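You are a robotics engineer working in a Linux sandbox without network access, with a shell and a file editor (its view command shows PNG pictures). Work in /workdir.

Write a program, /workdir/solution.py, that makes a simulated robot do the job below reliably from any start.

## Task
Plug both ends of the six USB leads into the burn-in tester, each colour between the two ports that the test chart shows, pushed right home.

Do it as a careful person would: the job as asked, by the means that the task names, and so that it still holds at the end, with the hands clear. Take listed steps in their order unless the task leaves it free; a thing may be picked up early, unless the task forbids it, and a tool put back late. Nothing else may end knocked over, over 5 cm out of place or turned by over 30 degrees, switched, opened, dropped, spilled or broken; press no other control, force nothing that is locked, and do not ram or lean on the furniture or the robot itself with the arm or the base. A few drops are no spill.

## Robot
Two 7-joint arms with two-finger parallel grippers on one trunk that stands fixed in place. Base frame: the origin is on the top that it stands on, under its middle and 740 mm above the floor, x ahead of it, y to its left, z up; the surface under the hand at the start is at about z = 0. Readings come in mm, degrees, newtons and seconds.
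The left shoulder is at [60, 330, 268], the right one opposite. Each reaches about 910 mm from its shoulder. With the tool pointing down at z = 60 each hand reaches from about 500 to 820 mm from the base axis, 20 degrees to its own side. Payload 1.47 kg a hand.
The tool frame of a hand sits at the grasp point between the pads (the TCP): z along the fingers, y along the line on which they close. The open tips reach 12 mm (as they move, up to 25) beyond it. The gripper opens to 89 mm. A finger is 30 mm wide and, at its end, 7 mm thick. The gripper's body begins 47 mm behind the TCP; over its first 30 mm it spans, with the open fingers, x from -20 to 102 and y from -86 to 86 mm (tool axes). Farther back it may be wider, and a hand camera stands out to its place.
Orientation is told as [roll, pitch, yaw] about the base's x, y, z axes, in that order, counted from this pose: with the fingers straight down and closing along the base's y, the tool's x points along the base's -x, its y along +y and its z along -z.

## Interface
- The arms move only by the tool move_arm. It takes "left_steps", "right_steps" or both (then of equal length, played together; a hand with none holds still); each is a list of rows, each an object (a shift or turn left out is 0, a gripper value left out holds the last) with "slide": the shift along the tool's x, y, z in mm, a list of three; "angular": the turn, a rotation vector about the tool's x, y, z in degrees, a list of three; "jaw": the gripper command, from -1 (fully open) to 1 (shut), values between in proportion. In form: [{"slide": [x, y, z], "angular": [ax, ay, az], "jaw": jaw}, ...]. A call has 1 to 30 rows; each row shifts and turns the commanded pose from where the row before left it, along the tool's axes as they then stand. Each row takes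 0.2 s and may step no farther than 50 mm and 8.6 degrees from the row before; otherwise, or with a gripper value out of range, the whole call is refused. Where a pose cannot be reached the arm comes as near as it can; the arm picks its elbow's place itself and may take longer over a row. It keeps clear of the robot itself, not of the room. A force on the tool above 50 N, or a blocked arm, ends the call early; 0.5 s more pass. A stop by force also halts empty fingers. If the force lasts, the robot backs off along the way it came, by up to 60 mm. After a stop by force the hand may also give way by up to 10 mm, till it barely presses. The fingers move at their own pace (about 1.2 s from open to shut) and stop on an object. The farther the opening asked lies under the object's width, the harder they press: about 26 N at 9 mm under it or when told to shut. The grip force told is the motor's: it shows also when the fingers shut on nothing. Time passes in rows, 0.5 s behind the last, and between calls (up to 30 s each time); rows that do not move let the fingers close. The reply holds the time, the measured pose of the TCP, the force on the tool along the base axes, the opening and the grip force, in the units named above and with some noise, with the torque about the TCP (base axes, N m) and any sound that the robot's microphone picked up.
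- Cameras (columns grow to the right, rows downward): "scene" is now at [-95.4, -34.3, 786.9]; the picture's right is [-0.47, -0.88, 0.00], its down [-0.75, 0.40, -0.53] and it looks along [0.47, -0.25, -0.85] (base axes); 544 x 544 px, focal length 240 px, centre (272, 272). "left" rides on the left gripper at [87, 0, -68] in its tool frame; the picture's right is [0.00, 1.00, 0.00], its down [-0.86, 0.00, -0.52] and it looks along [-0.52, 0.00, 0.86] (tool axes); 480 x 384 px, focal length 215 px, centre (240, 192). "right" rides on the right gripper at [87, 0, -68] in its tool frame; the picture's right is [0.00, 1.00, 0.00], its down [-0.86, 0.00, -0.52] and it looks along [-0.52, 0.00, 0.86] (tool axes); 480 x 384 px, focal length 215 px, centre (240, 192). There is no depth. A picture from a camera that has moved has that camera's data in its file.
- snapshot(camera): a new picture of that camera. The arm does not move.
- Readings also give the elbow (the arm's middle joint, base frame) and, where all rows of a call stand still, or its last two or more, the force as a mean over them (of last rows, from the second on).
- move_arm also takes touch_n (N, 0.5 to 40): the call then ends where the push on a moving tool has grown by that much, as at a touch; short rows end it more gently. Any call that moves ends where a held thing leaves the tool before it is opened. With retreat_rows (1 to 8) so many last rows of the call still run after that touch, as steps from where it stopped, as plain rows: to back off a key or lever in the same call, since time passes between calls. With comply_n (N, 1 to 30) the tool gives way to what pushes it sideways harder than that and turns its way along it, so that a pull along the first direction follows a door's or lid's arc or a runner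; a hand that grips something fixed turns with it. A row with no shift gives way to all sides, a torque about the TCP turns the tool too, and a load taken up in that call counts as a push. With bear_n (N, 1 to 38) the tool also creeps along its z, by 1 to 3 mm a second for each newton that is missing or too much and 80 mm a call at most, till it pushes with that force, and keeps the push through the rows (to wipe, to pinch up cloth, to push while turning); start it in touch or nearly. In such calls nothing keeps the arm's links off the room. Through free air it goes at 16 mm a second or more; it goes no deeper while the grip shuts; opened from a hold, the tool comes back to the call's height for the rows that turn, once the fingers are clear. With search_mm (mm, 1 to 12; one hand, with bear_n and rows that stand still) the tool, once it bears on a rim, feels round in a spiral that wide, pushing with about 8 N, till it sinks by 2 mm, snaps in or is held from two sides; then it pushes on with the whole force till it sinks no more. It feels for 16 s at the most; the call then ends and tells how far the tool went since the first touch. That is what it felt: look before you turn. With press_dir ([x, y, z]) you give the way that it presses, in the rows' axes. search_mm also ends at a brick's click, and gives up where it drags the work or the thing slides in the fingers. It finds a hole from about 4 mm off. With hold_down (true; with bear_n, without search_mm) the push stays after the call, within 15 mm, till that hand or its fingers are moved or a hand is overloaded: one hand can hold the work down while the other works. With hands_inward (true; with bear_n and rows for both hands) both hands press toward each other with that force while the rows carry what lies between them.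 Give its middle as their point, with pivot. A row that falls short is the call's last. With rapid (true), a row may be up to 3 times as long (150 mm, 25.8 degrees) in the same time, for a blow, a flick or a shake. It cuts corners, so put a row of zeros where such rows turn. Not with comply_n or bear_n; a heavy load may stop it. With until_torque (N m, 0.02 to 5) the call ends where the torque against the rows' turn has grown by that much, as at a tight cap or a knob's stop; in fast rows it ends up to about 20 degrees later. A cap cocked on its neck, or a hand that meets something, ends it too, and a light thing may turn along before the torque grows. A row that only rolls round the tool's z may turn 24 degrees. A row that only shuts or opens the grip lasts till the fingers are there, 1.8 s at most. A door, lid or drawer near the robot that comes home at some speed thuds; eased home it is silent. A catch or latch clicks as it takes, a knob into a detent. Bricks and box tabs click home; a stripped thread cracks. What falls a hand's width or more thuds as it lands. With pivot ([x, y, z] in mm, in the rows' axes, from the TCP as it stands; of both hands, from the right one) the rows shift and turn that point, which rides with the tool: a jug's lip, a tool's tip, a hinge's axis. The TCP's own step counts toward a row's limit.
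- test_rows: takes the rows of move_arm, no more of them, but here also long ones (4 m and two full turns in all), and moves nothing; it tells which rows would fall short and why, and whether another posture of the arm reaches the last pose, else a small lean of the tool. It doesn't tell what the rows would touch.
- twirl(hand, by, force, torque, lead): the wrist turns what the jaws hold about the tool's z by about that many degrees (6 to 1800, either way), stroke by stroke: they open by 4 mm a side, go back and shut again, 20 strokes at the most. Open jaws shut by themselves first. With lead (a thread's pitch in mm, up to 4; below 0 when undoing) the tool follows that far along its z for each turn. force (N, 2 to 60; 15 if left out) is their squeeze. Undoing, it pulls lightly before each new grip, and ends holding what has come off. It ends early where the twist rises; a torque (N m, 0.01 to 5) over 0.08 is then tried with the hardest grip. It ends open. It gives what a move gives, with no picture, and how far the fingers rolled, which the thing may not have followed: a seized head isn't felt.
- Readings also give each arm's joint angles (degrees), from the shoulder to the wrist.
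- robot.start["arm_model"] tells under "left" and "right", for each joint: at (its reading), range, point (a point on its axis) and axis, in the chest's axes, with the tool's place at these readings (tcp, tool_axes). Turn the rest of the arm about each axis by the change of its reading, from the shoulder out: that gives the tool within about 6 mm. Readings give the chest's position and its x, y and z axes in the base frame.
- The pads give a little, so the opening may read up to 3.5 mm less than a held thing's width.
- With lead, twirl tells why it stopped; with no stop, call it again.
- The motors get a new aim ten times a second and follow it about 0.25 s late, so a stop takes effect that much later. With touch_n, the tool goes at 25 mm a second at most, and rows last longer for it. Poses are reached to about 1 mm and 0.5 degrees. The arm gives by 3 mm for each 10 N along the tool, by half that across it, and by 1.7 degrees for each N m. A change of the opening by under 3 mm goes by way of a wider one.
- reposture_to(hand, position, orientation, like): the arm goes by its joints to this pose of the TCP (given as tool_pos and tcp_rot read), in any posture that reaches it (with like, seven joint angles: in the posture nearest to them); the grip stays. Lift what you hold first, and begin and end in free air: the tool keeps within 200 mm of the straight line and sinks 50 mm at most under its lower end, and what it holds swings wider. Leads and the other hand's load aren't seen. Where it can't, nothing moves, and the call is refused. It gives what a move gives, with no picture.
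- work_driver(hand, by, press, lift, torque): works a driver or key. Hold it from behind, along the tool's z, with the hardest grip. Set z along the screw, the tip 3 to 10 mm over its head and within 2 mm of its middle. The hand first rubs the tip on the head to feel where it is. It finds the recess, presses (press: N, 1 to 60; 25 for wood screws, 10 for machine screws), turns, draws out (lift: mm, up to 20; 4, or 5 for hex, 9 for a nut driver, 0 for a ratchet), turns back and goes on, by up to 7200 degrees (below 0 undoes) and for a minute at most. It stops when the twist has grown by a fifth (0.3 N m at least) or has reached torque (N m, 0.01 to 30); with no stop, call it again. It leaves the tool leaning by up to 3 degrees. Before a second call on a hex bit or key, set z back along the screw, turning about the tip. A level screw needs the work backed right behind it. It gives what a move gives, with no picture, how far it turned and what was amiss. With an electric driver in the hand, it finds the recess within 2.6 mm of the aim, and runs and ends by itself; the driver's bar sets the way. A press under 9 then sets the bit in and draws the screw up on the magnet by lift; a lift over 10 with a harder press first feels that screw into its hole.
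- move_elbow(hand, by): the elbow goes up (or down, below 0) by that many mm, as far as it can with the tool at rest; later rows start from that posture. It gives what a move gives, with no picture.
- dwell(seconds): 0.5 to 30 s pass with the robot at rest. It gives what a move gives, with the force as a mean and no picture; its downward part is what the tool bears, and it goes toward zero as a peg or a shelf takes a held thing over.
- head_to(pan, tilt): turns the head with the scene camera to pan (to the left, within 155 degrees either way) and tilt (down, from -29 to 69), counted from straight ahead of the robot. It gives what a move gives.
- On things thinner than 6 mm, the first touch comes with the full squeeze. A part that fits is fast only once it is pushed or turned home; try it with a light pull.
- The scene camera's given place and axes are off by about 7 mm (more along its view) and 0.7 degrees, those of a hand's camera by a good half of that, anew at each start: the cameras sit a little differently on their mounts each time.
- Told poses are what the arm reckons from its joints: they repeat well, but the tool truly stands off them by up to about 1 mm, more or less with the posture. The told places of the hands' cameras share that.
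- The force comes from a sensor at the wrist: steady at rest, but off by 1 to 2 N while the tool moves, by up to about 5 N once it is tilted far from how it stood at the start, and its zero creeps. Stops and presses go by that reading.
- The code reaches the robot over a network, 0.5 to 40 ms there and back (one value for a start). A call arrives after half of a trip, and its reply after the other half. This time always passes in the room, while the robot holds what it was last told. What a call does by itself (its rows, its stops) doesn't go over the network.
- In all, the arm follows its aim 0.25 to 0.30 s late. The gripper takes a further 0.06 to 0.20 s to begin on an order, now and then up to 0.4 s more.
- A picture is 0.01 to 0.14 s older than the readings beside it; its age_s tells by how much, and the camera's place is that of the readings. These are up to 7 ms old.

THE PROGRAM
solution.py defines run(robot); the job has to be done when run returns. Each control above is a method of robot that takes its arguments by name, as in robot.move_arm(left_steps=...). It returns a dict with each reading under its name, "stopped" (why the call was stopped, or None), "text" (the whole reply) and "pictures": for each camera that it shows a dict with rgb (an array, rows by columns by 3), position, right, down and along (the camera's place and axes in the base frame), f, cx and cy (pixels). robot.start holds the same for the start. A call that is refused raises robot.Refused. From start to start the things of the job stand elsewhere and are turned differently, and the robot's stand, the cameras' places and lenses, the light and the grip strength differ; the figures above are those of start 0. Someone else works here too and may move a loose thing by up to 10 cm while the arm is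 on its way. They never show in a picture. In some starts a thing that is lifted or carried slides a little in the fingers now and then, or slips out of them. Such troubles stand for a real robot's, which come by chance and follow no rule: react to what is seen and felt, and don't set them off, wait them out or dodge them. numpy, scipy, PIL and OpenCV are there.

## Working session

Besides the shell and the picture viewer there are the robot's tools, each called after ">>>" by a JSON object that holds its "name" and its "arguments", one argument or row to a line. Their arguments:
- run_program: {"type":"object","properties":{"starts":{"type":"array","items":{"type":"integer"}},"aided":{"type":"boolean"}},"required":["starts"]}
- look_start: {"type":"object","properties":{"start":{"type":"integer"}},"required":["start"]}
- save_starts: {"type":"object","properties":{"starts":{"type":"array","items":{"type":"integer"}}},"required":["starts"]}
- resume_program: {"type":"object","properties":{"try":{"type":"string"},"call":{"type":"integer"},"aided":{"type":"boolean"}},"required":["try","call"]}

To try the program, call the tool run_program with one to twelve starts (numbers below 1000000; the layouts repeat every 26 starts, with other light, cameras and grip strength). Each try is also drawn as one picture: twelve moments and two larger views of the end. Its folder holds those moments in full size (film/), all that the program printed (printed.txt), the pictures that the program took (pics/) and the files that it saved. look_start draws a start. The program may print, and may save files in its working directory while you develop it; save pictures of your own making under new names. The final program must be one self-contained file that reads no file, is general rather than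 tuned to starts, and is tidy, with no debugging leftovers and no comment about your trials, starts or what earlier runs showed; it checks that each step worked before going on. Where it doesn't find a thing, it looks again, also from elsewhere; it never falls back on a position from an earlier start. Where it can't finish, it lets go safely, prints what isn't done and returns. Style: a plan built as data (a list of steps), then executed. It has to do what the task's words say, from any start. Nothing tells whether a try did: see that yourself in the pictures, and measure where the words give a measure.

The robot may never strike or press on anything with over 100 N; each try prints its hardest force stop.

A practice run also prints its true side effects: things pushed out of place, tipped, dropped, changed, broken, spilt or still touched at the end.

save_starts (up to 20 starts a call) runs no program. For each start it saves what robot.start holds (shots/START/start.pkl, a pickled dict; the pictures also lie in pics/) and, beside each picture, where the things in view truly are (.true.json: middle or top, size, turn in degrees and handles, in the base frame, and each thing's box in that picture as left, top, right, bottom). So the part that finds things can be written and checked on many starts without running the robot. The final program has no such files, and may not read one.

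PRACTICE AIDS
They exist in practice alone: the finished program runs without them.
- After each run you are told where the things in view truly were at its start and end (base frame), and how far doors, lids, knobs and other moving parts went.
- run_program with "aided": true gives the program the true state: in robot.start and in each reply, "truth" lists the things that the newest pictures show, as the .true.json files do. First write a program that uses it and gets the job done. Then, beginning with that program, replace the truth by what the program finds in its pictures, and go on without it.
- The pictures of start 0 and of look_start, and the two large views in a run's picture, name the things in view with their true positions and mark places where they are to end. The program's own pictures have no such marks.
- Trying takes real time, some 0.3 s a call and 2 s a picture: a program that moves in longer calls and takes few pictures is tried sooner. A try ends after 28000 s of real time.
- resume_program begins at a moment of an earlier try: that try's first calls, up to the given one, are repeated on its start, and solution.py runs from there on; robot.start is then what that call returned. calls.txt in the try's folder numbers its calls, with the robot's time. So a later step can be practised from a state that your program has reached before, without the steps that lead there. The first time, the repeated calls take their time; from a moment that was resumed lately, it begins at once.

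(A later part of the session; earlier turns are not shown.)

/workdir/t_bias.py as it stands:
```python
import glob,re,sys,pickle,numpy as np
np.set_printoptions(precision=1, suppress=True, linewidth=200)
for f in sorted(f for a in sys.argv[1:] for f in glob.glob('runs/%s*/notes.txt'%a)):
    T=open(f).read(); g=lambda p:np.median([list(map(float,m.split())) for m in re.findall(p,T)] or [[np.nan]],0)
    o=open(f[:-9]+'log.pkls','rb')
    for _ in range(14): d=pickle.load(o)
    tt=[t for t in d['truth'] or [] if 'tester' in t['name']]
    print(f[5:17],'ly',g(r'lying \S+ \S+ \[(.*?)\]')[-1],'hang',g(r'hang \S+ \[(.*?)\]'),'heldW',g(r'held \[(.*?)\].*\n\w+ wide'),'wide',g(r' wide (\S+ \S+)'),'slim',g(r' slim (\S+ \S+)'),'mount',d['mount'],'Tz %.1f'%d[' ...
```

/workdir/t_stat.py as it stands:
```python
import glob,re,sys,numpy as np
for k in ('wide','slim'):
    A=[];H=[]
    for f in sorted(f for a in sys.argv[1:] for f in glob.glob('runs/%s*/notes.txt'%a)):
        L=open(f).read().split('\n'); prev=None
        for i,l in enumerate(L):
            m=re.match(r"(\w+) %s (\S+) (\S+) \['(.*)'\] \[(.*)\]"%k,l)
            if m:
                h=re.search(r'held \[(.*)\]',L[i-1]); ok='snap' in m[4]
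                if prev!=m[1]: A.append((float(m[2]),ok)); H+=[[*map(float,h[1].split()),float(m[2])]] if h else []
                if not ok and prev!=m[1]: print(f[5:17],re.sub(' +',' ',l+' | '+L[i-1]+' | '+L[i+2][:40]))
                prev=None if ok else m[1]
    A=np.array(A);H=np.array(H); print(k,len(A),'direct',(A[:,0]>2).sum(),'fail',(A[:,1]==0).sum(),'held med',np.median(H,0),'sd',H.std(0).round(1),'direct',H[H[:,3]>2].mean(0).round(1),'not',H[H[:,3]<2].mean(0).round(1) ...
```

>>> {"name": "run_program", "arguments": {
  "starts": [208,210,212,214,217,220,221,222,223,226,227,228],
  "aided": true
}}

```text
start 208: the program ran to its end; ended at 1831 s after 873 calls; force stops 0; side effects: none; picture: runs/045_start208/film.png
truly, at the start (base frame, mm): red usb lead middle [333.0, -276.0, 2.0]; red wide plug middle [476.0, -279.0, 4.0], turned -91.0 degrees; red slim plug middle [194.0, -273.0, 4.0], turned -91.0 degrees; yellow usb lead middle [441.0, -594.0, 2.0]; yellow wide plug middle [578.0, -554.0, 4.0], turned -74.0 degrees; yellow slim plug middle [307.0, -633.0, 4.0], turned -74.0 degrees; green usb lead middle [303.0, -37.0, 2.0]; green wide plug middle [431.0, -99.0, 4.0], turned -116.0 degrees; green slim plug middle [177.0, 23.0, 4.0], turned -116.0 degrees; blue usb lead middle [310.0, -527.0, 2.0]; blue wide plug middle [443.0, -478.0, 4.0], turned -70.0 degrees; blue slim plug middle [179.0, -576.0, 4.0], turned -70.0 degrees; white usb lead middle [319.0, -139.0, 2.0]; white wide plug middle [460.0, -161.0, 4.0], turned -99.0 degrees; white slim plug middle [182.0, -117.0, 4.0], turned -99.0 degrees; black usb lead middle [309.0, -385.0, 2.0]
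truly, at the end (base frame, mm): red usb lead middle [365.0, -285.0, 129.0]; red wide plug middle [376.0, -242.0, 57.0], turned -97.0 degrees; red slim plug middle [317.0, -311.0, 58.0], turned -99.0 degrees; yellow usb lead middle [356.0, -262.0, 136.0]; yellow wide plug middle [370.0, -280.0, 57.0], turned -98.0 degrees; yellow slim plug middle [328.0, -234.0, 58.0], turned -99.0 degrees; green usb lead middle [355.0, -362.0, 127.0]; green wide plug middle [365.0, -317.0, 57.0], turned -96.0 degrees; green slim plug middle [307.0, -386.0, 58.0], turned -96.0 degrees; blue usb lead middle [358.0, -310.0, 129.0]; blue wide plug middle [360.0, -355.0, 57.0], turned -100.0 degrees; blue slim plug middle [322.0, -273.0, 58.0], turned -100.0 degrees; white usb lead middle [322.0, -382.0, 70.0]; white wide plug middle [354.0, -393.0, 57.0], turned -98.0 degrees; white slim plug middle [303.0, -428.0, 56.0], turned -152.0 degrees; black usb lead middle [352.0, -378.0, 129.0]
white lead: push the slim plug home: the slim plug does not go in 234
white lead: bring the tester within reach: there is no place for the tester 245
white lead: bring the tester within reach: there is no place for the tester 254
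white lead: bring the tester within reach: there is no place for the tester 262
white lead: bring the tester within reach: there is no place for the tester 270
white lead: bring the tester within reach: there is no place for the tester 278
white lead: bring the tester within reach: there is no place for the tester 286
white lead: bring the tester within reach: there is no place for the tester 294
white lead: bring the tester within reach: there is no place for the tester 302
red lead: get the tester out of the way: the hands lost the tester 699
Not done: the white lead is not plugged in at both ends.

start 210: the program ran to its end; ended at 1495 s after 819 calls; force stops 0; side effects: none; picture: runs/045_start210/film.png
truly, at the start (base frame, mm): red usb lead middle [384.0, -17.0, 2.0]; red wide plug middle [526.0, -16.0, 4.0], turned -89.0 degrees; red slim plug middle [244.0, -18.0, 4.0], turned -89.0 degrees; yellow usb lead middle [302.0, -399.0, 2.0]; yellow wide plug middle [441.0, -421.0, 4.0], turned -95.0 degrees; yellow slim plug middle [166.0, -366.0, 4.0], turned -101.0 degrees; green usb lead middle [389.0, 91.0, 2.0]; green wide plug middle [531.0, 98.0, 4.0], turned -87.0 degrees; green slim plug middle [250.0, 83.0, 4.0], turned -87.0 degrees; blue usb lead middle [377.0, -440.0, 2.0]; blue wide plug middle [519.0, -437.0, 4.0], turned -89.0 degrees; blue slim plug middle [237.0, -442.0, 4.0], turned -89.0 degrees; white usb lead middle [285.0, -40.0, 4.0]; white wide plug middle [406.0, 31.0, 4.0], turned -55.0 degrees; white slim plug middle [152.0, -79.0, 4.0], turned -82.0 degrees; black usb lead middle [358.0, -391.0, 4.0]
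truly, at the end (base frame, mm): red usb lead middle [436.0, -152.0, 132.0]; red wide plug middle [456.0, -114.0, 57.0], turned -103.0 degrees; red slim plug middle [391.0, -176.0, 58.0], turned -102.0 degrees; yellow usb lead middle [446.0, -126.0, 132.0]; yellow wide plug middle [447.0, -151.0, 57.0], turned -104.0 degrees; yellow slim plug middle [409.0, -102.0, 58.0], turned -104.0 degrees; green usb lead middle [420.0, -227.0, 131.0]; green wide plug middle [438.0, -188.0, 57.0], turned -103.0 degrees; green slim plug middle [373.0, -250.0, 58.0], turned -103.0 degrees; blue usb lead middle [425.0, -182.0, 133.0]; blue wide plug middle [429.0, -225.0, 57.0], turned -104.0 degrees; blue slim plug middle [400.0, -139.0, 58.0], turned -105.0 degrees; white usb lead middle [406.0, -289.0, 131.0]; white wide plug middle [420.0, -262.0, 57.0], turned -104.0 degrees; white slim plug middle [364.0, -287.0, 58.0], turned -103.0 degrees; black usb lead middle [412.0, -240.0, 84.0]

start 212: the program ran to its end; ended at 1895 s after 1095 calls; force stops 0; side effects: lt tester was pushed out of place; lt red c is still touched; picture: runs/045_start212/film.png
truly, at the start (base frame, mm): red usb lead middle [269.0, -394.0, 2.0]; red wide plug middle [408.0, -364.0, 4.0], turned -78.0 degrees; red slim plug middle [133.0, -424.0, 4.0], turned -78.0 degrees; yellow usb lead middle [227.0, -697.0, 3.0]; yellow wide plug middle [369.0, -682.0, 4.0], turned -86.0 degrees; yellow slim plug middle [89.0, -717.0, 4.0], turned -82.0 degrees; green usb lead middle [220.0, -172.0, 2.0]; green wide plug middle [363.0, -174.0, 4.0], turned -91.0 degrees; blue usb lead middle [189.0, -693.0, 2.0]; blue wide plug middle [320.0, -746.0, 4.0], turned -108.0 degrees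; blue slim plug middle [59.0, -647.0, 4.0], turned -100.0 degrees; white usb lead middle [178.0, -242.0, 2.0]; white wide plug middle [320.0, -235.0, 4.0], turned -87.0 degrees; white slim plug middle [38.0, -250.0, 4.0], turned -87.0 degrees; black usb lead middle [284.0, -563.0, 2.0]; black wide plug middle [426.0, -569.0, 4.0], turned -93.0 degrees
truly, at the end (base frame, mm): red usb lead middle [381.0, -415.0, 364.0]; red wide plug middle [383.0, -409.0, 223.0], turned 6.0 degrees; red slim plug middle [356.0, -447.0, 450.0], turned -69.0 degrees; yellow usb lead middle [358.0, -487.0, 132.0]; green usb lead middle [396.0, -597.0, 130.0]; green wide plug middle [386.0, -543.0, 58.0], turned -73.0 degrees; blue usb lead middle [376.0, -535.0, 127.0]; white usb lead middle [402.0, -633.0, 133.0]; white wide plug middle [409.0, -614.0, 57.0], turned -72.0 degrees; black usb lead middle [386.0, -591.0, 84.0]; press iron middle [400.0, 383.0, 138.0], turned -90.0 degrees; guide rod middle [325.0, 355.0, 103.0], turned -90.0 degrees; test chart middle [563.0, -466.0, 133.0], turned -90.0 degrees
red lead: bring the slim plug within reach: the arm fell short of its way 834
red lead: bring the slim plug within reach: the arm fell short of its way 885
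red lead: take the hanging wide plug: the arm has no room for it 1026
red lead: lay it down: the arm has no room for it 1040
red lead: lay it down: the arm has no room for it 1042
red lead: lay it down: the arm has no room for it 1044
red lead: lay it down: the arm has no room for it 1046
red lead: lay it down: the arm has no room for it 1048
red lead: lay it down: the arm has no room for it 1050
red lead: lay it down: the arm has no room for it 1052
red lead: lay it down: the arm has no room for it 1054
red lead: lay it down: the arm has no room for it 1056
red lead: lay it down: the arm has no room for it 1058
red lead: lay it down: the arm has no room for it 1060
red lead: lay it down: the arm has no room for it 1062
red lead: lay it down: the arm has no room for it 1064
red lead: lay it down: the arm has no room for it 1066
red lead: lay it down: the arm has no room for it 1068
red lead: lay it down: the arm has no room for it 1070
red lead: lay it down: the arm has no room for it 1072
red lead: lay it down: the arm has no room for it 1074
red lead: lay it down: the arm has no room for it 1076
red lead: lay it down: the arm has no room for it 1078
red lead: lay it down: the arm has no room for it 1080
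red lead: lay it down: the arm has no room for it 1082
red lead: lay it down: the arm has no room for it 1084
red lead: lay it down: the arm has no room for it 1086
red lead: lay it down: the arm has no room for it 1088
red lead: lay it down: the arm has no room for it 1090
red lead: lay it down: the arm has no room for it 1092
Not done: the red lead is not plugged in at both ends.
Not done: the tester is not back in its place.

start 214: the program ran to its end; ended at 1866 s after 1095 calls; force stops 0; side effects: none; picture: runs/045_start214/film.png
truly, at the start (base frame, mm): red usb lead middle [308.0, -240.0, 2.0]; red wide plug middle [450.0, -248.0, 4.0], turned -93.0 degrees; red slim plug middle [168.0, -234.0, 4.0], turned -93.0 degrees; yellow usb lead middle [265.0, -567.0, 2.0]; yellow wide plug middle [407.0, -579.0, 4.0], turned -95.0 degrees; yellow slim plug middle [126.0, -556.0, 4.0], turned -95.0 degrees; green usb lead middle [209.0, -134.0, 2.0]; green wide plug middle [350.0, -153.0, 4.0], turned -98.0 degrees; blue usb lead middle [233.0, -689.0, 2.0]; blue wide plug middle [375.0, -675.0, 4.0], turned -84.0 degrees; blue slim plug middle [95.0, -703.0, 4.0], turned -84.0 degrees; white usb lead middle [398.0, -180.0, 2.0]; white wide plug middle [540.0, -171.0, 4.0], turned -86.0 degrees; white slim plug middle [259.0, -188.0, 4.0], turned -86.0 degrees; black usb lead middle [296.0, -524.0, 2.0]; black wide plug middle [438.0, -525.0, 4.0], turned -90.0 degrees
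truly, at the end (base frame, mm): red usb lead middle [313.0, -340.0, 77.0]; red wide plug middle [319.0, -276.0, 57.0], turned -90.0 degrees; red slim plug middle [273.0, -353.0, 58.0], turned -91.0 degrees; yellow usb lead middle [311.0, -291.0, 132.0]; yellow wide plug middle [320.0, -314.0, 57.0], turned -88.0 degrees; yellow slim plug middle [270.0, -277.0, 58.0], turned -90.0 degrees; green usb lead middle [314.0, -416.0, 78.0]; green wide plug middle [321.0, -352.0, 57.0], turned -88.0 degrees; green slim plug middle [274.0, -429.0, 58.0], turned -91.0 degrees; blue usb lead middle [312.0, -346.0, 130.0]; blue wide plug middle [322.0, -390.0, 57.0], turned -90.0 degrees; blue slim plug middle [271.0, -315.0, 58.0], turned -90.0 degrees; white usb lead middle [323.0, -470.0, 96.0]; white wide plug middle [322.0, -428.0, 57.0], turned -89.0 degrees; white slim plug middle [274.0, -467.0, 58.0], turned -88.0 degrees; black usb lead middle [307.0, -397.0, 95.0]
  REPOSTURE off [ 97. -85. -11. 104. -61. 133.  23.] [ 37. -61. -31. 111. -24.  93. -13.]
black lead: take the hanging wide plug: the arm has no room for it 203
black lead: take the hanging wide plug: the arm has no room for it 214
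black lead: take the hanging wide plug: the arm has no room for it 224
white lead: take the hanging wide plug: the hanging plug is not to be seen 354
white lead: take the hanging wide plug: the hanging plug is not to be seen 365
white lead: take the hanging wide plug: the hanging plug is not to be seen 375

start 217: the program ran to its end; ended at 2329 s after 1406 calls; force stops 0; side effects: none; picture: runs/045_start217/film.png
truly, at the start (base frame, mm): red usb lead middle [302.0, -106.0, 2.0]; red wide plug middle [442.0, -80.0, 4.0], turned -80.0 degrees; yellow usb lead middle [278.0, -405.0, 4.0]; yellow wide plug middle [408.0, -347.0, 4.0], turned -69.0 degrees; green usb lead middle [294.0, 66.0, 2.0]; green wide plug middle [431.0, 103.0, 4.0], turned -75.0 degrees; blue usb lead middle [311.0, -402.0, 2.0]; blue wide plug middle [451.0, -424.0, 4.0], turned -93.0 degrees; white usb lead middle [463.0, 17.0, 2.0]; white wide plug middle [604.0, 37.0, 4.0], turned -82.0 degrees; white slim plug middle [325.0, -3.0, 4.0], turned -82.0 degrees; black usb lead middle [307.0, -289.0, 2.0]; black wide plug middle [443.0, -248.0, 4.0], turned -73.0 degrees; test chart middle [622.0, -235.0, 133.0], turned -90.0 degrees; small round bulb middle [465.0, 199.0, 44.0], turned -90.0 degrees; burn-in tester middle [284.0, -163.0, 26.0], turned -93.0 degrees
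truly, at the end (base frame, mm): red usb lead middle [312.0, -125.0, 124.0]; red wide plug middle [318.0, -73.0, 57.0], turned -94.0 degrees; red slim plug middle [262.0, -144.0, 58.0], turned -94.0 degrees; yellow usb lead middle [311.0, -85.0, 130.0]; yellow wide plug middle [314.0, -111.0, 57.0], turned -95.0 degrees; yellow slim plug middle [269.0, -68.0, 58.0], turned -97.0 degrees; green usb lead middle [302.0, -195.0, 126.0]; green wide plug middle [311.0, -148.0, 57.0], turned -93.0 degrees; green slim plug middle [256.0, -220.0, 58.0], turned -94.0 degrees; blue usb lead middle [312.0, -136.0, 123.0]; blue wide plug middle [307.0, -186.0, 57.0], turned -96.0 degrees; blue slim plug middle [266.0, -106.0, 58.0], turned -96.0 degrees; white usb lead middle [304.0, -257.0, 82.0]; white wide plug middle [304.0, -224.0, 57.0], turned -94.0 degrees; white slim plug middle [252.0, -257.0, 58.0], turned -94.0 degrees; black usb lead middle [282.0, -199.0, 88.0]
black lead: give it to the left hand: the arm has no room for it 201
  REPOSTURE off [-14. -44.   3. 160.   7. -26. -94.] [  17.  -42.   -8.  155.   48.  -36. -138.]
red lead: get the tester out of the way: the arm has no room for it 737
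black lead: take the hanging wide plug: the arm has no room for it 806
black lead: take the hanging wide plug: the arm has no room for it 817
red lead: get the tester out of the way: the arm has no room for it 889
black lead: take the hanging wide plug: the fingers missed the wide plug 966
black lead: take the hanging wide plug: the arm has no room for it 977
black lead: take the hanging wide plug: the arm has no room for it 987
red lead: get the tester out of the way: the arm has no room for it 1052

start 220: the program ran to its end; ended at 1389 s after 725 calls; force stops 0; side effects: none; picture: runs/045_start220/film.png
truly, at the start (base frame, mm): red usb lead middle [323.0, -60.0, 2.0]; red wide plug middle [464.0, -39.0, 4.0], turned -83.0 degrees; red slim plug middle [188.0, -93.0, 4.0], turned -73.0 degrees; yellow usb lead middle [322.0, -387.0, 3.0]; yellow wide plug middle [455.0, -425.0, 4.0], turned -92.0 degrees; green usb lead middle [354.0, 72.0, 2.0]; green wide plug middle [496.0, 70.0, 4.0], turned -90.0 degrees; green slim plug middle [215.0, 73.0, 4.0], turned -90.0 degrees; blue usb lead middle [322.0, -367.0, 2.0]; blue wide plug middle [464.0, -382.0, 4.0], turned -102.0 degrees; white usb lead middle [387.0, 5.0, 2.0]; white wide plug middle [529.0, -6.0, 4.0], turned -94.0 degrees; white slim plug middle [248.0, 15.0, 4.0], turned -94.0 degrees; black usb lead middle [384.0, -346.0, 4.0]; black wide plug middle [522.0, -312.0, 4.0], turned -74.0 degrees; black slim plug middle [257.0, -397.0, 4.0], turned -59.0 degrees
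truly, at the end (base frame, mm): red usb lead middle [411.0, -150.0, 132.0]; red wide plug middle [438.0, -113.0, 57.0], turned -109.0 degrees; red slim plug middle [366.0, -167.0, 58.0], turned -109.0 degrees; yellow usb lead middle [426.0, -122.0, 132.0]; yellow wide plug middle [425.0, -148.0, 57.0], turned -110.0 degrees; yellow slim plug middle [392.0, -96.0, 58.0], turned -111.0 degrees; green usb lead middle [389.0, -220.0, 130.0]; green wide plug middle [411.0, -184.0, 57.0], turned -111.0 degrees; green slim plug middle [340.0, -238.0, 58.0], turned -109.0 degrees; blue usb lead middle [400.0, -175.0, 133.0]; blue wide plug middle [398.0, -220.0, 57.0], turned -111.0 degrees; blue slim plug middle [379.0, -131.0, 58.0], turned -112.0 degrees; white usb lead middle [373.0, -274.0, 130.0]; white wide plug middle [385.0, -256.0, 57.0], turned -109.0 degrees; white slim plug middle [326.0, -274.0, 58.0], turned -110.0 degrees; black usb lead middle [379.0, -232.0, 84.0]

start 221: the program ran to its end; ended at 1362 s after 735 calls; force stops 0; side effects: none; picture: runs/045_start221/film.png
truly, at the start (base frame, mm): red usb lead middle [314.0, -233.0, 2.0]; red wide plug middle [454.0, -203.0, 4.0], turned -78.0 degrees; yellow usb lead middle [287.0, -485.0, 3.0]; yellow wide plug middle [427.0, -504.0, 4.0], turned -94.0 degrees; green usb lead middle [270.0, -15.0, 2.0]; green wide plug middle [410.0, -41.0, 4.0], turned -101.0 degrees; green slim plug middle [133.0, 11.0, 4.0], turned -101.0 degrees; blue usb lead middle [435.0, -559.0, 2.0]; blue wide plug middle [577.0, -548.0, 4.0], turned -86.0 degrees; white usb lead middle [384.0, -62.0, 2.0]; white wide plug middle [518.0, -13.0, 4.0], turned -70.0 degrees; black usb lead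 middle [316.0, -495.0, 2.0]; black wide plug middle [453.0, -456.0, 4.0], turned -81.0 degrees; test chart middle [610.0, -272.0, 133.0], turned -91.0 degrees; small round bulb middle [465.0, 49.0, 44.0], turned -90.0 degrees; plug-in lamp holder middle [395.0, 49.0, 39.0], turned -90.0 degrees
truly, at the end (base frame, mm): red usb lead middle [338.0, -232.0, 132.0]; red wide plug middle [342.0, -192.0, 57.0], turned -81.0 degrees; red slim plug middle [308.0, -275.0, 58.0], turned -80.0 degrees; yellow usb lead middle [334.0, -211.0, 133.0]; yellow wide plug middle [349.0, -229.0, 57.0], turned -81.0 degrees; yellow slim plug middle [294.0, -200.0, 58.0], turned -81.0 degrees; green usb lead middle [349.0, -310.0, 133.0]; green wide plug middle [355.0, -266.0, 57.0], turned -79.0 degrees; green slim plug middle [321.0, -350.0, 58.0], turned -78.0 degrees; blue usb lead middle [349.0, -260.0, 127.0]; blue wide plug middle [362.0, -304.0, 57.0], turned -81.0 degrees; blue slim plug middle [301.0, -237.0, 58.0], turned -81.0 degrees; white usb lead middle [359.0, -364.0, 134.0]; white wide plug middle [369.0, -341.0, 57.0], turned -79.0 degrees; white slim plug middle [327.0, -387.0, 58.0], turned -79.0 degrees; black usb lead middle [360.0, -335.0, 128.0]

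start 222: the program ran to its end; ended at 1632 s after 893 calls; force stops 0; side effects: none; picture: runs/045_start222/film.png
truly, at the start (base frame, mm): red usb lead middle [335.0, -251.0, 2.0]; red wide plug middle [477.0, -255.0, 5.0], turned -91.0 degrees; yellow usb lead middle [339.0, -544.0, 2.0]; yellow wide plug middle [482.0, -543.0, 4.0], turned -90.0 degrees; green usb lead middle [396.0, -72.0, 2.0]; green wide plug middle [539.0, -73.0, 4.0], turned -91.0 degrees; green slim plug middle [257.0, -70.0, 4.0], turned -91.0 degrees; blue usb lead middle [227.0, -623.0, 2.0]; blue wide plug middle [369.0, -613.0, 4.0], turned -86.0 degrees; white usb lead middle [396.0, -121.0, 2.0]; white wide plug middle [539.0, -116.0, 4.0], turned -88.0 degrees; white slim plug middle [257.0, -126.0, 4.0], turned -88.0 degrees; black usb lead middle [333.0, -411.0, 2.0]; black wide plug middle [471.0, -447.0, 4.0], turned -105.0 degrees; small round bulb middle [465.0, -1.0, 44.0], turned -90.0 degrees; burn-in tester middle [351.0, -330.0, 26.0], turned -100.0 degrees
truly, at the end (base frame, mm): red usb lead middle [385.0, -293.0, 126.0]; red wide plug middle [398.0, -245.0, 57.0], turned -104.0 degrees; red slim plug middle [332.0, -307.0, 58.0], turned -105.0 degrees; yellow usb lead middle [384.0, -253.0, 133.0]; yellow wide plug middle [389.0, -282.0, 57.0], turned -105.0 degrees; yellow slim plug middle [351.0, -233.0, 58.0], turned -105.0 degrees; green usb lead middle [360.0, -354.0, 131.0]; green wide plug middle [379.0, -319.0, 57.0], turned -104.0 degrees; green slim plug middle [313.0, -381.0, 58.0], turned -103.0 degrees; blue usb lead middle [379.0, -308.0, 126.0]; blue wide plug middle [370.0, -356.0, 57.0], turned -106.0 degrees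; blue slim plug middle [342.0, -269.0, 58.0], turned -106.0 degrees; white usb lead middle [344.0, -409.0, 134.0]; white wide plug middle [360.0, -393.0, 57.0], turned -104.0 degrees; white slim plug middle [303.0, -417.0, 58.0], turned -103.0 degrees; black usb lead middle [352.0, -384.0, 128.0]

start 223: the program ran to its end; ended at 3110 s after 1407 calls; force stops 0; side effects: lt red lead is still touched; picture: runs/045_start223/film.png
truly, at the start (base frame, mm): red usb lead middle [250.0, -293.0, 2.0]; red wide plug middle [384.0, -342.0, 4.0], turned -110.0 degrees; red slim plug middle [119.0, -245.0, 4.0], turned -110.0 degrees; yellow usb lead middle [145.0, -553.0, 3.0]; yellow wide plug middle [284.0, -541.0, 5.0], turned -75.0 degrees; yellow slim plug middle [7.0, -539.0, 4.0], turned -95.0 degrees; green usb lead middle [218.0, -54.0, 2.0]; green wide plug middle [356.0, -90.0, 4.0], turned -105.0 degrees; blue usb lead middle [265.0, -572.0, 3.0]; blue wide plug middle [404.0, -596.0, 4.0], turned -102.0 degrees; blue slim plug middle [134.0, -592.0, 4.0], turned -62.0 degrees; white usb lead middle [252.0, -213.0, 2.0]; white wide plug middle [388.0, -253.0, 4.0], turned -105.0 degrees; white slim plug middle [118.0, -173.0, 4.0], turned -106.0 degrees; black usb lead middle [214.0, -458.0, 2.0]; black wide plug middle [348.0, -505.0, 4.0], turned -109.0 degrees
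truly, at the end (base frame, mm): red usb lead middle [461.0, 444.0, 412.0]; red wide plug middle [475.0, 451.0, 273.0], turned 8.0 degrees; yellow usb lead middle [222.0, -349.0, 132.0]; green usb lead middle [271.0, -447.0, 128.0]; green wide plug middle [257.0, -407.0, 57.0], turned -66.0 degrees; green slim plug middle [244.0, -495.0, 58.0], turned -65.0 degrees; blue usb lead middle [253.0, -403.0, 126.0]; white usb lead middle [255.0, -203.0, 2.0]; white wide plug middle [387.0, -250.0, 4.0], turned -109.0 degrees; white slim plug middle [122.0, -172.0, 4.0], turned -91.0 degrees; black usb lead middle [279.0, -459.0, 123.0]; black wide plug middle [304.0, -510.0, 57.0], turned -67.0 degrees; black slim plug middle [228.0, -461.0, 58.0], turned -66.0 degrees; burn-in tester middle [243.0, -434.0, 25.0], turned -66.0 degrees; test chart middle [569.0, -349.0, 133.0], turned -89.0 degrees
red lead: take the slim plug back: the arm has no room for it 678
red lead: take the slim plug back: the arm has no room for it 689
red lead: take the slim plug back: the arm has no room for it 700
red lead: bring the tester within reach: there is no place for the tester 725
red lead: bring the tester within reach: there is no place for the tester 734
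red lead: bring the tester within reach: there is no place for the tester 742
red lead: bring the tester within reach: there is no place for the tester 750
red lead: bring the tester within reach: there is no place for the tester 758
red lead: bring the tester within reach: there is no place for the tester 766
white lead: get the tester out of the way: the left arm fell short of its way 812
white lead: get the tester out of the way: the left arm fell short of its way 868
white lead: get the tester out of the way: the left arm fell short of its way 924
white lead: get the tester out of the way: the left arm fell short of its way 980
white lead: get the tester out of the way: the left arm fell short of its way 1036
white lead: get the tester out of the way: the left arm fell short of its way 1086
white lead: get the tester out of the way: the left arm fell short of its way 1136
white lead: get the tester out of the way: the left arm fell short of its way 1186
white lead: get the tester out of the way: the left arm fell short of its way 1236
put the tester back: the left arm fell short of its way 1263
put the tester back: the left arm fell short of its way 1276
put the tester back: the left arm fell short of its way 1289
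put the tester back: the left arm fell short of its way 1302
put the tester back: the left arm fell short of its way 1315
put the tester back: the left arm fell short of its way 1328
put the tester back: the left arm fell short of its way 1341
put the tester back: the left arm fell short of its way 1354
put the tester back: the left arm fell short of its way 1367
put the tester back: the left arm fell short of its way 1380
put the tester back: the left arm fell short of its way 1393
put the tester back: the left arm fell short of its way 1406
Not done: the red lead is not plugged in at both ends.
Not done: the white lead is not plugged in at both ends.
Not done: the tester is not back in its place.

start 226: the program ran to its end; ended at 1471 s after 807 calls; force stops 1, the hardest at 50 N; side effects: none; picture: runs/045_start226/film.png
truly, at the start (base frame, mm): red usb lead middle [254.0, -179.0, 2.0]; red wide plug middle [391.0, -139.0, 4.0], turned -74.0 degrees; red slim plug middle [120.0, -219.0, 4.0], turned -74.0 degrees; yellow usb lead middle [246.0, -441.0, 2.0]; yellow wide plug middle [381.0, -486.0, 4.0], turned -108.0 degrees; green usb lead middle [264.0, -10.0, 2.0]; green wide plug middle [398.0, -56.0, 4.0], turned -109.0 degrees; green slim plug middle [132.0, 35.0, 4.0], turned -109.0 degrees; blue usb lead middle [268.0, -568.0, 2.0]; blue wide plug middle [407.0, -598.0, 4.0], turned -102.0 degrees; white usb lead middle [243.0, -97.0, 2.0]; white wide plug middle [386.0, -93.0, 4.0], turned -88.0 degrees; white slim plug middle [104.0, -102.0, 4.0], turned -88.0 degrees; black usb lead middle [328.0, -373.0, 2.0]; black wide plug middle [470.0, -382.0, 4.0], turned -94.0 degrees; black slim plug middle [189.0,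 -364.0, 4.0], turned -94.0 degrees
truly, at the end (base frame, mm): red usb lead middle [337.0, -273.0, 94.0]; red wide plug middle [320.0, -215.0, 57.0], turned -78.0 degrees; red slim plug middle [288.0, -299.0, 58.0], turned -79.0 degrees; yellow usb lead middle [313.0, -228.0, 132.0]; yellow wide plug middle [328.0, -252.0, 57.0], turned -81.0 degrees; yellow slim plug middle [273.0, -224.0, 58.0], turned -80.0 degrees; green usb lead middle [342.0, -336.0, 125.0]; green wide plug middle [335.0, -290.0, 57.0], turned -79.0 degrees; green slim plug middle [302.0, -374.0, 58.0], turned -78.0 degrees; blue usb lead middle [325.0, -285.0, 130.0]; blue wide plug middle [342.0, -327.0, 57.0], turned -80.0 degrees; blue slim plug middle [280.0, -261.0, 58.0], turned -81.0 degrees; white usb lead middle [337.0, -384.0, 135.0]; white wide plug middle [349.0, -364.0, 57.0], turned -80.0 degrees; white slim plug middle [309.0, -411.0, 58.0], turned -77.0 degrees; black usb lead middle [342.0, -358.0, 129.0]
  STOP 1419 move_arm stopped in row 3 (left hand): the force on the tool passed its limit at 50 N (the readings are from after the stop); the commanded pose is now the mea [330.2, -414.0, 36.2] [0, 5, -22, 147, 12, 52, -45] [0.0, -0.8, -0.4]

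start 227: the program ran to its end; ended at 2448 s after 1217 calls; force stops 0; side effects: none; picture: runs/045_start227/film.png
truly, at the start (base frame, mm): red usb lead middle [319.0, -332.0, 2.0]; red wide plug middle [461.0, -333.0, 5.0], turned -90.0 degrees; red slim plug middle [180.0, -332.0, 4.0], turned -90.0 degrees; yellow usb lead middle [390.0, -614.0, 2.0]; yellow wide plug middle [532.0, -606.0, 4.0], turned -87.0 degrees; yellow slim plug middle [250.0, -621.0, 4.0], turned -87.0 degrees; green usb lead middle [272.0, -210.0, 3.0]; green wide plug middle [414.0, -207.0, 5.0], turned -90.0 degrees; green slim plug middle [132.0, -215.0, 4.0], turned -88.0 degrees; blue usb lead middle [281.0, -593.0, 2.0]; blue wide plug middle [423.0, -579.0, 4.0], turned -84.0 degrees; blue slim plug middle [142.0, -606.0, 4.0], turned -84.0 degrees; white usb lead middle [318.0, -223.0, 2.0]; white wide plug middle [447.0, -162.0, 4.0], turned -65.0 degrees; white slim plug middle [192.0, -282.0, 4.0], turned -65.0 degrees; black usb lead middle [345.0, -448.0, 2.0]
truly, at the end (base frame, mm): red usb lead middle [399.0, -365.0, 101.0]; red wide plug middle [384.0, -312.0, 58.0], turned -88.0 degrees; red slim plug middle [340.0, -390.0, 62.0], turned -87.0 degrees; yellow usb lead middle [365.0, -301.0, 76.0]; yellow wide plug middle [386.0, -350.0, 58.0], turned -88.0 degrees; yellow slim plug middle [331.0, -311.0, 66.0], turned -91.0 degrees; green usb lead middle [381.0, -448.0, 87.0]; green wide plug middle [387.0, -388.0, 58.0], turned -88.0 degrees; green slim plug middle [343.0, -466.0, 62.0], turned -90.0 degrees; blue usb lead middle [315.0, -428.0, 61.0]; blue wide plug middle [389.0, -425.0, 58.0], turned -87.0 degrees; white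 usb lead middle [378.0, -476.0, 135.0]; white wide plug middle [391.0, -464.0, 58.0], turned -89.0 degrees; white slim plug middle [344.0, -505.0, 62.0], turned -86.0 degrees; black usb lead middle [390.0, -432.0, 112.0]; black wide plug middle [392.0, -501.0, 59.0], turned -88.0 degrees
blue lead: push the slim plug home: the slim plug does not go in 169
blue lead: bring the tester within reach: there is no place for the tester 178
blue lead: bring the tester within reach: there is no place for the tester 186
blue lead: bring the tester within reach: there is no place for the tester 194
blue lead: bring the tester within reach: there is no place for the tester 202
blue lead: bring the tester within reach: there is no place for the tester 210
blue lead: bring the tester within reach: there is no place for the tester 218
blue lead: bring the tester within reach: there is no place for the tester 226
blue lead: bring the tester within reach: there is no place for the tester 234
red lead: get the tester out of the way: there is no place for the tester 752
  REPOSTURE off [ 13.   2.  -0. 109. 169. -76.  34.] [-14.   2.  28. 109. 168. -76.  35.]
red lead: bring the slim plug within reach: the slim plug stays out of reach 1035
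Not done: the blue lead is not plugged in at both ends.

start 228: the program ran to its end; ended at 1403 s after 794 calls; force stops 0; side effects: none; picture: runs/045_start228/film.png
truly, at the start (base frame, mm): red usb lead middle [341.0, -390.0, 2.0]; red wide plug middle [477.0, -432.0, 4.0], turned -107.0 degrees; red slim plug middle [208.0, -350.0, 4.0], turned -107.0 degrees; yellow usb lead middle [314.0, -618.0, 4.0]; yellow wide plug middle [431.0, -698.0, 4.0], turned -134.0 degrees; yellow slim plug middle [184.0, -570.0, 4.0], turned -106.0 degrees; green usb lead middle [350.0, -188.0, 2.0]; green wide plug middle [493.0, -189.0, 4.0], turned -97.0 degrees; green slim plug middle [210.0, -187.0, 4.0], turned -98.0 degrees; blue usb lead middle [278.0, -725.0, 2.0]; blue wide plug middle [418.0, -749.0, 4.0], turned -100.0 degrees; blue slim plug middle [140.0, -702.0, 4.0], turned -100.0 degrees; white usb lead middle [337.0, -190.0, 4.0]; white wide plug middle [467.0, -246.0, 4.0], turned -107.0 degrees; white slim plug middle [211.0, -131.0, 4.0], turned -113.0 degrees; black usb lead middle [370.0, -644.0, 2.0]
truly, at the end (base frame, mm): red usb lead middle [373.0, -378.0, 131.0]; red wide plug middle [387.0, -337.0, 57.0], turned -98.0 degrees; red slim plug middle [330.0, -407.0, 58.0], turned -96.0 degrees; yellow usb lead middle [374.0, -347.0, 133.0]; yellow wide plug middle [382.0, -374.0, 57.0], turned -98.0 degrees; yellow slim plug middle [338.0, -331.0, 58.0], turned -98.0 degrees; green usb lead middle [360.0, -454.0, 132.0]; green wide plug middle [378.0, -412.0, 57.0], turned -97.0 degrees; green slim plug middle [321.0, -482.0, 58.0], turned -95.0 degrees; blue usb lead middle [375.0, -403.0, 127.0]; blue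 wide plug middle [373.0, -450.0, 57.0], turned -98.0 degrees; blue slim plug middle [334.0, -368.0, 58.0], turned -98.0 degrees; white usb lead middle [357.0, -514.0, 132.0]; white wide plug middle [369.0, -488.0, 57.0], turned -96.0 degrees; white slim plug middle [316.0, -520.0, 58.0], turned -95.0 degrees; black usb lead middle [372.0, -469.0, 122.0]
white lead: pick it up: the arm has no room for it 186
  REPOSTURE off [-30.   0.  68. 119. 116. -57. -78.] [  7.   0.  31. 120. 116. -57. -78.]
```

```bash
cd /workdir; export OMP_NUM_THREADS=1 OPENBLAS_NUM_THREADS=1; cut -c1-250 tmp/inj.txt | head -20; python t_bias.py 045 | cut -c1-150; grep -h "^felt\|^agree" runs/045*/notes.txt | paste - - | cut -c1-90;  python t_stat.py 045 | cut -c1-220
```

```text
045_start208 ly 2.0 hang [-2.   0.   0.4] heldW [-1.7  0.2  0.5] wide [ 2.4 15.2] slim [0.2 7.3] mount [-2.9 -0.3  1.   0.2  0.1  0. ] Tz 49.8 [] fail
045_start210 ly 2.1 hang [-2.2  0.5  0.2] heldW [-2.   0.3  0.1] wide [ 2.  12.2] slim [0.2 6.5] mount [ 2.   1.1 -6.  -0.2 -0.1 -0.1] Tz 48.5 [] fail
045_start212 ly 2.1 hang [-1.6  0.2  0.2] heldW [-1.6  0.  -0.9] wide [ 1.8 13.5] slim [-1.6  4.2] mount [ 2.2 -1.4  3.1  0.  -0.5 -0.2] Tz 50.1 [] fa
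045_start214 ly 1.9500000000000002 hang [-2.8 -0.5  0.7] heldW [-2.  -0.6  0.8] wide [ 1.9 11.2] slim [-1.8  5. ] mount [0.1 4.5 7.3 0.4 0.6 0.2] Tz 4
045_start217 ly 1.8 hang [-2.4 -0.1  0.3] heldW [-2.2  0.2 -0.6] wide [ 3.7 12.9] slim [-1.1  5.8] mount [ 2.1 -0.9 -3.7 -0.2 -0.3  0.2] Tz 49.9 [] fa
045_start220 ly 1.8 hang [-1.5  0.2  0.5] heldW [-1.8 -0.1  0.3] wide [ 1.6 12.2] slim [-0.4  4. ] mount [-0.5 -1.2  2.   0.  -0.3 -0.1] Tz 48.7 [] fa
045_start221 ly 2.0 hang [-1.9 -0.1  0.1] heldW [-2.  -0.1 -0.2] wide [ 3.5 12.1] slim [-0.4  5.4] mount [ 1.5 -1.   0.6  0.3 -0.1 -0.1] Tz 49.5 [] fa
045_start222 ly 2.3 hang [-1.9 -0.6  0.5] heldW [-1.8 -0.3  0.7] wide [ 1.8 13.4] slim [-1.4  3. ] mount [-3.3 -6.5 -8.7  0.2 -0.1  0.4] Tz 50.1 [] fa
045_start223 ly 1.8 hang [-1.7  0.  -0.4] heldW [-2.1 -0.1 -0.6] wide [ 3.3 12.3] slim [-1.4  5.7] mount [ 2.3  6.   1.7 -0.6  0.  -0.1] Tz 49.8 51.0 
045_start226 ly 2.2 hang [-2.1 -0.2  0.4] heldW [-2.2  0.   0. ] wide [ 2.9 12.6] slim [-0.4  5.4] mount [-1.8  1.6  1.6  0.1 -0.3  0.3] Tz 49.7 [] fa
045_start227 ly 1.7 hang [-2.1 -0.2  0. ] heldW [-1.9 -0.2  0.1] wide [ 3.3 12.8] slim [-0.6  7.2] mount [ 0.3 -1.4 -0.8 -0.1 -0.2  0.2] Tz 50.0 [] fa
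045_start228 ly 2.0 hang [-2.2  1.5  0.5] heldW [-2.   0.4 -0.1] wide [ 3.5 12.4] slim [-1.1  5.8] mount [ 1.8  1.1 -0.  -0.1  0.1  0.1] Tz 49.8 [] fa
felt [ 343.  -332.7   49.8] [ 0.2 -0.2 -0.9]	agree 6 109 109
felt [ 414.6 -200.    48.5] [ 0.1  0.  -0.3]	agree 7 134 134
felt [ 246.8 -447.6   50.1] [-0.5  0.3  0. ]	agree 6 109 109
felt [ 294.6 -370.7   48.5] [ 0.6 -0.1 -0.5]	agree 6 110 110
felt [ 284.8 -162.9   49.9] [-0.3 -0.1 -0.1]	agree 7 138 138
felt [ 385.6 -194.6   48.7] [ 0.4  0.4 -1. ]	agree 7 131 131
felt [ 331.7 -290.6   49.5] [-0.  -0.2  0. ]	agree 6 107 107
felt [ 351.2 -329.3   50.1] [-0.1  0.3 -0.6]	agree 6 110 110
felt [ 272.2 -328.5   49.8] [-0.3  0.6 -0.7]	agree 6 110 110
felt [ 316.  -313.1   49.7] [-0.   0.4  0.8]	agree 6 110 110
felt [ 362.9 -407.4   50. ] [-0.2  0.6 -0.5]	agree 7 134 134
felt [ 353.  -429.    49.8] [-0.5  0.8 -0.2]	agree 7 139 139
045_start214 green wide 1.9 3.1 [''] [-0.1 1.3] 3.1 17s | green held [1.8 0.1 0.2] t1 | green wide -2.2 9.5 ['snap'] [-0.4 1.4]
wide 70 direct 43 fail 1 held med [-2.   0.   0.   3.2] sd [0.6 0.4 0.7 1.4] direct [-2.  -0.  -0.2  3.5] not [-1.7  0.   0.3  0.9]
045_start208 white slim -0.9 15.1 [''] [-4.3 -4.5] 3.7 17s | white held [ 0.4 -0.4 0.8] t1 | white slim 5.3 13.6 [''] [6.2 2.7] 12.9 
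045_start210 black slim 0.2 0.3 [''] [-1.5 -0.7] 0.3 17s | black held None | black slim -1.6 6.2 ['snap'] [-0.9 -2.7]
045_start210 yellow slim 0.4 1.7 [''] [-0.1 -1.4] 1.7 17s | yellow held [ 0.2 -0.3 1.1] t1 | yellow slim -0.7 7.3 ['snap'] [-1.2 -0.2
045_start210 green slim 1.1 2.0 [''] [-0.6 -0.6] 2.0 17s | green held [-0.9 -0.5 0.9] t0 | green slim 1.3 0.6 [''] [-0.9 0.3] 0.6 
045_start212 blue slim -2.8 -1.1 [''] [ 6.7 -0.8] -1.1 17s | blue held [2.6 0. 1.1] t1 | blue slim -2.4 5.3 ['snap'] [ 4.7 -0.6] 
045_start212 green slim -1.6 -1.7 [''] [-3.9 -4.2] -1.7 17s | green held [ 0.4 -0.1 0.4] t1 | green slim -1.4 -1.6 [''] [-4.7 1.3] -1
045_start220 black slim 0.8 1.4 [''] [0. 0.8] 1.4 17s | black held None | black slim 0.4 6.5 ['snap'] [-0.8 -0.3] 
045_start220 white slim -0.8 -1.0 [''] [-0.7 5.7] -1.0 17s | white held [ 0.1 -0.3 0.2] t0 | white slim 0.0 0.4 [''] [-0.7 1.1] 0.4 
045_start220 blue slim -0.1 1.7 [''] [-0.5 -3.1] 1.7 17s | blue held [-0. 0.6 0.5] t1 | blue slim -0.6 6.6 ['snap'] [-1.1 -2.1] 
045_start220 green slim -0.3 1.0 [''] [0. 0.2] 1.0 17s | green held [ 0.4 -0.4 0.4] t1 | green slim -0.9 0.7 [''] [-0.4 0.2] 0.7
045_start221 white slim -0.2 2.1 [''] [ 1.2 -1.5] 2.1 17s | white held [ 0.8 0.5 -0.7] t1 | white slim 0.3 2.2 [''] [ 0.4 -0.5] 2.2 
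045_start221 blue slim -2.8 -2.0 [''] [1.1 1.9] -2.0 17s | blue held [ 2. -0.3 -0.7] t4 | blue slim -3.2 4.7 ['snap'] [-0. -1.7] 
045_start222 white slim -1.4 0.9 [''] [-6.5 -9. ] 0.9 14s | white held [0.8 0.7 0.1] t1 | white slim -1.4 0.5 [''] [-5.1 -6.3] 0.5
045_start222 yellow slim -1.8 -2.2 [''] [-6.4 3.6] -2.2 17s | yellow held [ 0.3 0.4 -0.1] t1 | yellow slim -1.9 7.1 ['snap'] [10.5 1.5
045_start222 blue slim -1.1 1.1 [''] [ 4.3 -4.8] 1.1 17s | blue held [ 0.1 -0.2 -1. ] t0 | blue slim -0.1 8.0 ['snap'] [ 2.8 -1.7] 
045_start222 black slim -1.1 0.8 [''] [-0.6 -0.3] 0.8 17s | black held [-372.2 70.5 -39.8] t38 | black slim 0.2 6.4 ['snap'] [-1.1 -1.5] 
045_start226 yellow slim -0.6 0.5 [''] [ 0.3 -1.9] 0.5 17s | yellow held [ 1.1 -0.2 0.2] t1 | yellow slim -0.4 5.4 ['snap'] [-0.1 -1.6
045_start226 red slim 0.1 0.8 [''] [0.7 0.6] 0.8 17s | red held [-0.5 -0.1 0.6] t1 | red slim 0.1 6.4 ['snap'] [-0. 0.4] 2.
045_start226 blue slim -2.0 -2.9 [''] [-5.5 0.7] -2.9 17s | blue held [ 2.4 -0.2 1. ] t1 | blue slim -1.3 4.9 ['snap'] [-0.1 -2.5] 
045_start227 blue slim -1.6 15.0 [''] [7.6 1.6] 1.6 17s | blue held [1.5 0.8 0.1] t0 | blue slim 5.4 13.5 [''] [ 0.1 -1.9] 13.4
045_start227 yellow slim -1.3 0.7 [''] [6.1 1.9] 0.7 17s | yellow held [ 0.8 -0.1 -0.4] t1 | yellow slim -1.2 9.0 ['snap'] [ 8.5 -6.1
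045_start227 white slim -1.4 0.8 [''] [-2.4 -5.6] 0.8 17s | white held [0.8 0.8 0.1] t1 | white slim -1.9 7.1 ['snap'] [-4.1 -3.1]
045_start227 red slim -0.4 0.6 [''] [ 0.2 -1.2] 0.6 17s | red held [-0.6 0.3 0.5] t2 | red slim 0.5 2.0 [''] [ 0. -2.] 2.0 17s 
045_start228 white slim -1.1 1.1 [''] [-1.2 3.6] 1.1 17s | white held [ 1.7 -0.9 -0.2] t1 | white slim 1.0 -0.5 [''] [2.5 9.7] -0.5 
slim 69 direct 0 fail 24 held med [ 0.5 -0.1  0.1 -1. ] sd [89.6 17.6  9.8  1.1] direct [nan nan nan nan] not [-22.3   4.4  -2.3  -1.1]/workdir/t_stat.py:13: RuntimeWarning: Mean of empty slice.
  A=np.array(A);H=np.array(H); print(k,len(A),'direct',(A[:,0]>2).sum(),'fail',(A[:,1]==0).sum(),'held med',np.median(H,0),'sd',H.std(0).round(1),'direct',H[H[:,3]>2].mean(0).round(1),'not',H[H[:,3]<2].mean(0).round(1))
numpy/_core/_methods.py:136: RuntimeWarning: invalid value encountered in divide
  ret = um.true_divide(
```

```bash
cd /workdir; ls; wc -l src/*.py; cat build.sh; ls runs | tail -20
```

```text
an.py
build.sh
crop.py
dev.py
e1.py
ed.py
ends.py
exp.py
exp_carry.py
exp_cycle.py
exp_push.py
exp_search.py
harness.py
kin.py
layouts.py
lib.py
logs.py
mkstate.py
mock.py
mont.py
pics
runs
shots
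show.py
solution.py
src
st.sh
start0
state.py
surveys.py
t1.py
t_all.py
t_bias.py
t_c.py
t_cal.py
t_crop.py
t_crop2.py
t_d.py
t_dims.py
t_feas.py
t_g.py
t_gap.py
t_h.py
t_hang.py
t_home.py
t_ins.py
t_leads.py
t_like.py
t_map.py
t_mock.py
t_moved.py
t_pl.py
t_plug.py
t_pm.py
t_ride.py
t_room.py
t_s.py
t_stat.py
t_tester.py
t_track.py
tmp
trc.py
truth.py
tt.sh
why.py
   204 src/p1_base.py
   239 src/p2_kin.py
   414 src/p3_arm.py
   137 src/p4_tester.py
    63 src/p5_room.py
   198 src/p6a_leads.py
   151 src/p6b_plugs.py
   216 src/p7_survey.py
   164 src/p8a_tester.py
   104 src/p8b_drag.py
   408 src/p8c_plugging.py
   135 src/p9_plan.py
  2433 total
#!/bin/bash
# build.sh [extra files]: concatenates src parts
cd /workdir; cat src/p*.py > lib.py; cat src/p*.py "$@" > solution.py
042_start171
042_start172
042_start174
042_start175
042_start178
042_start181
043_start156
044_start175
045_start208
045_start210
045_start212
045_start214
045_start217
045_start220
045_start221
045_start222
045_start223
045_start226
045_start227
045_start228
```

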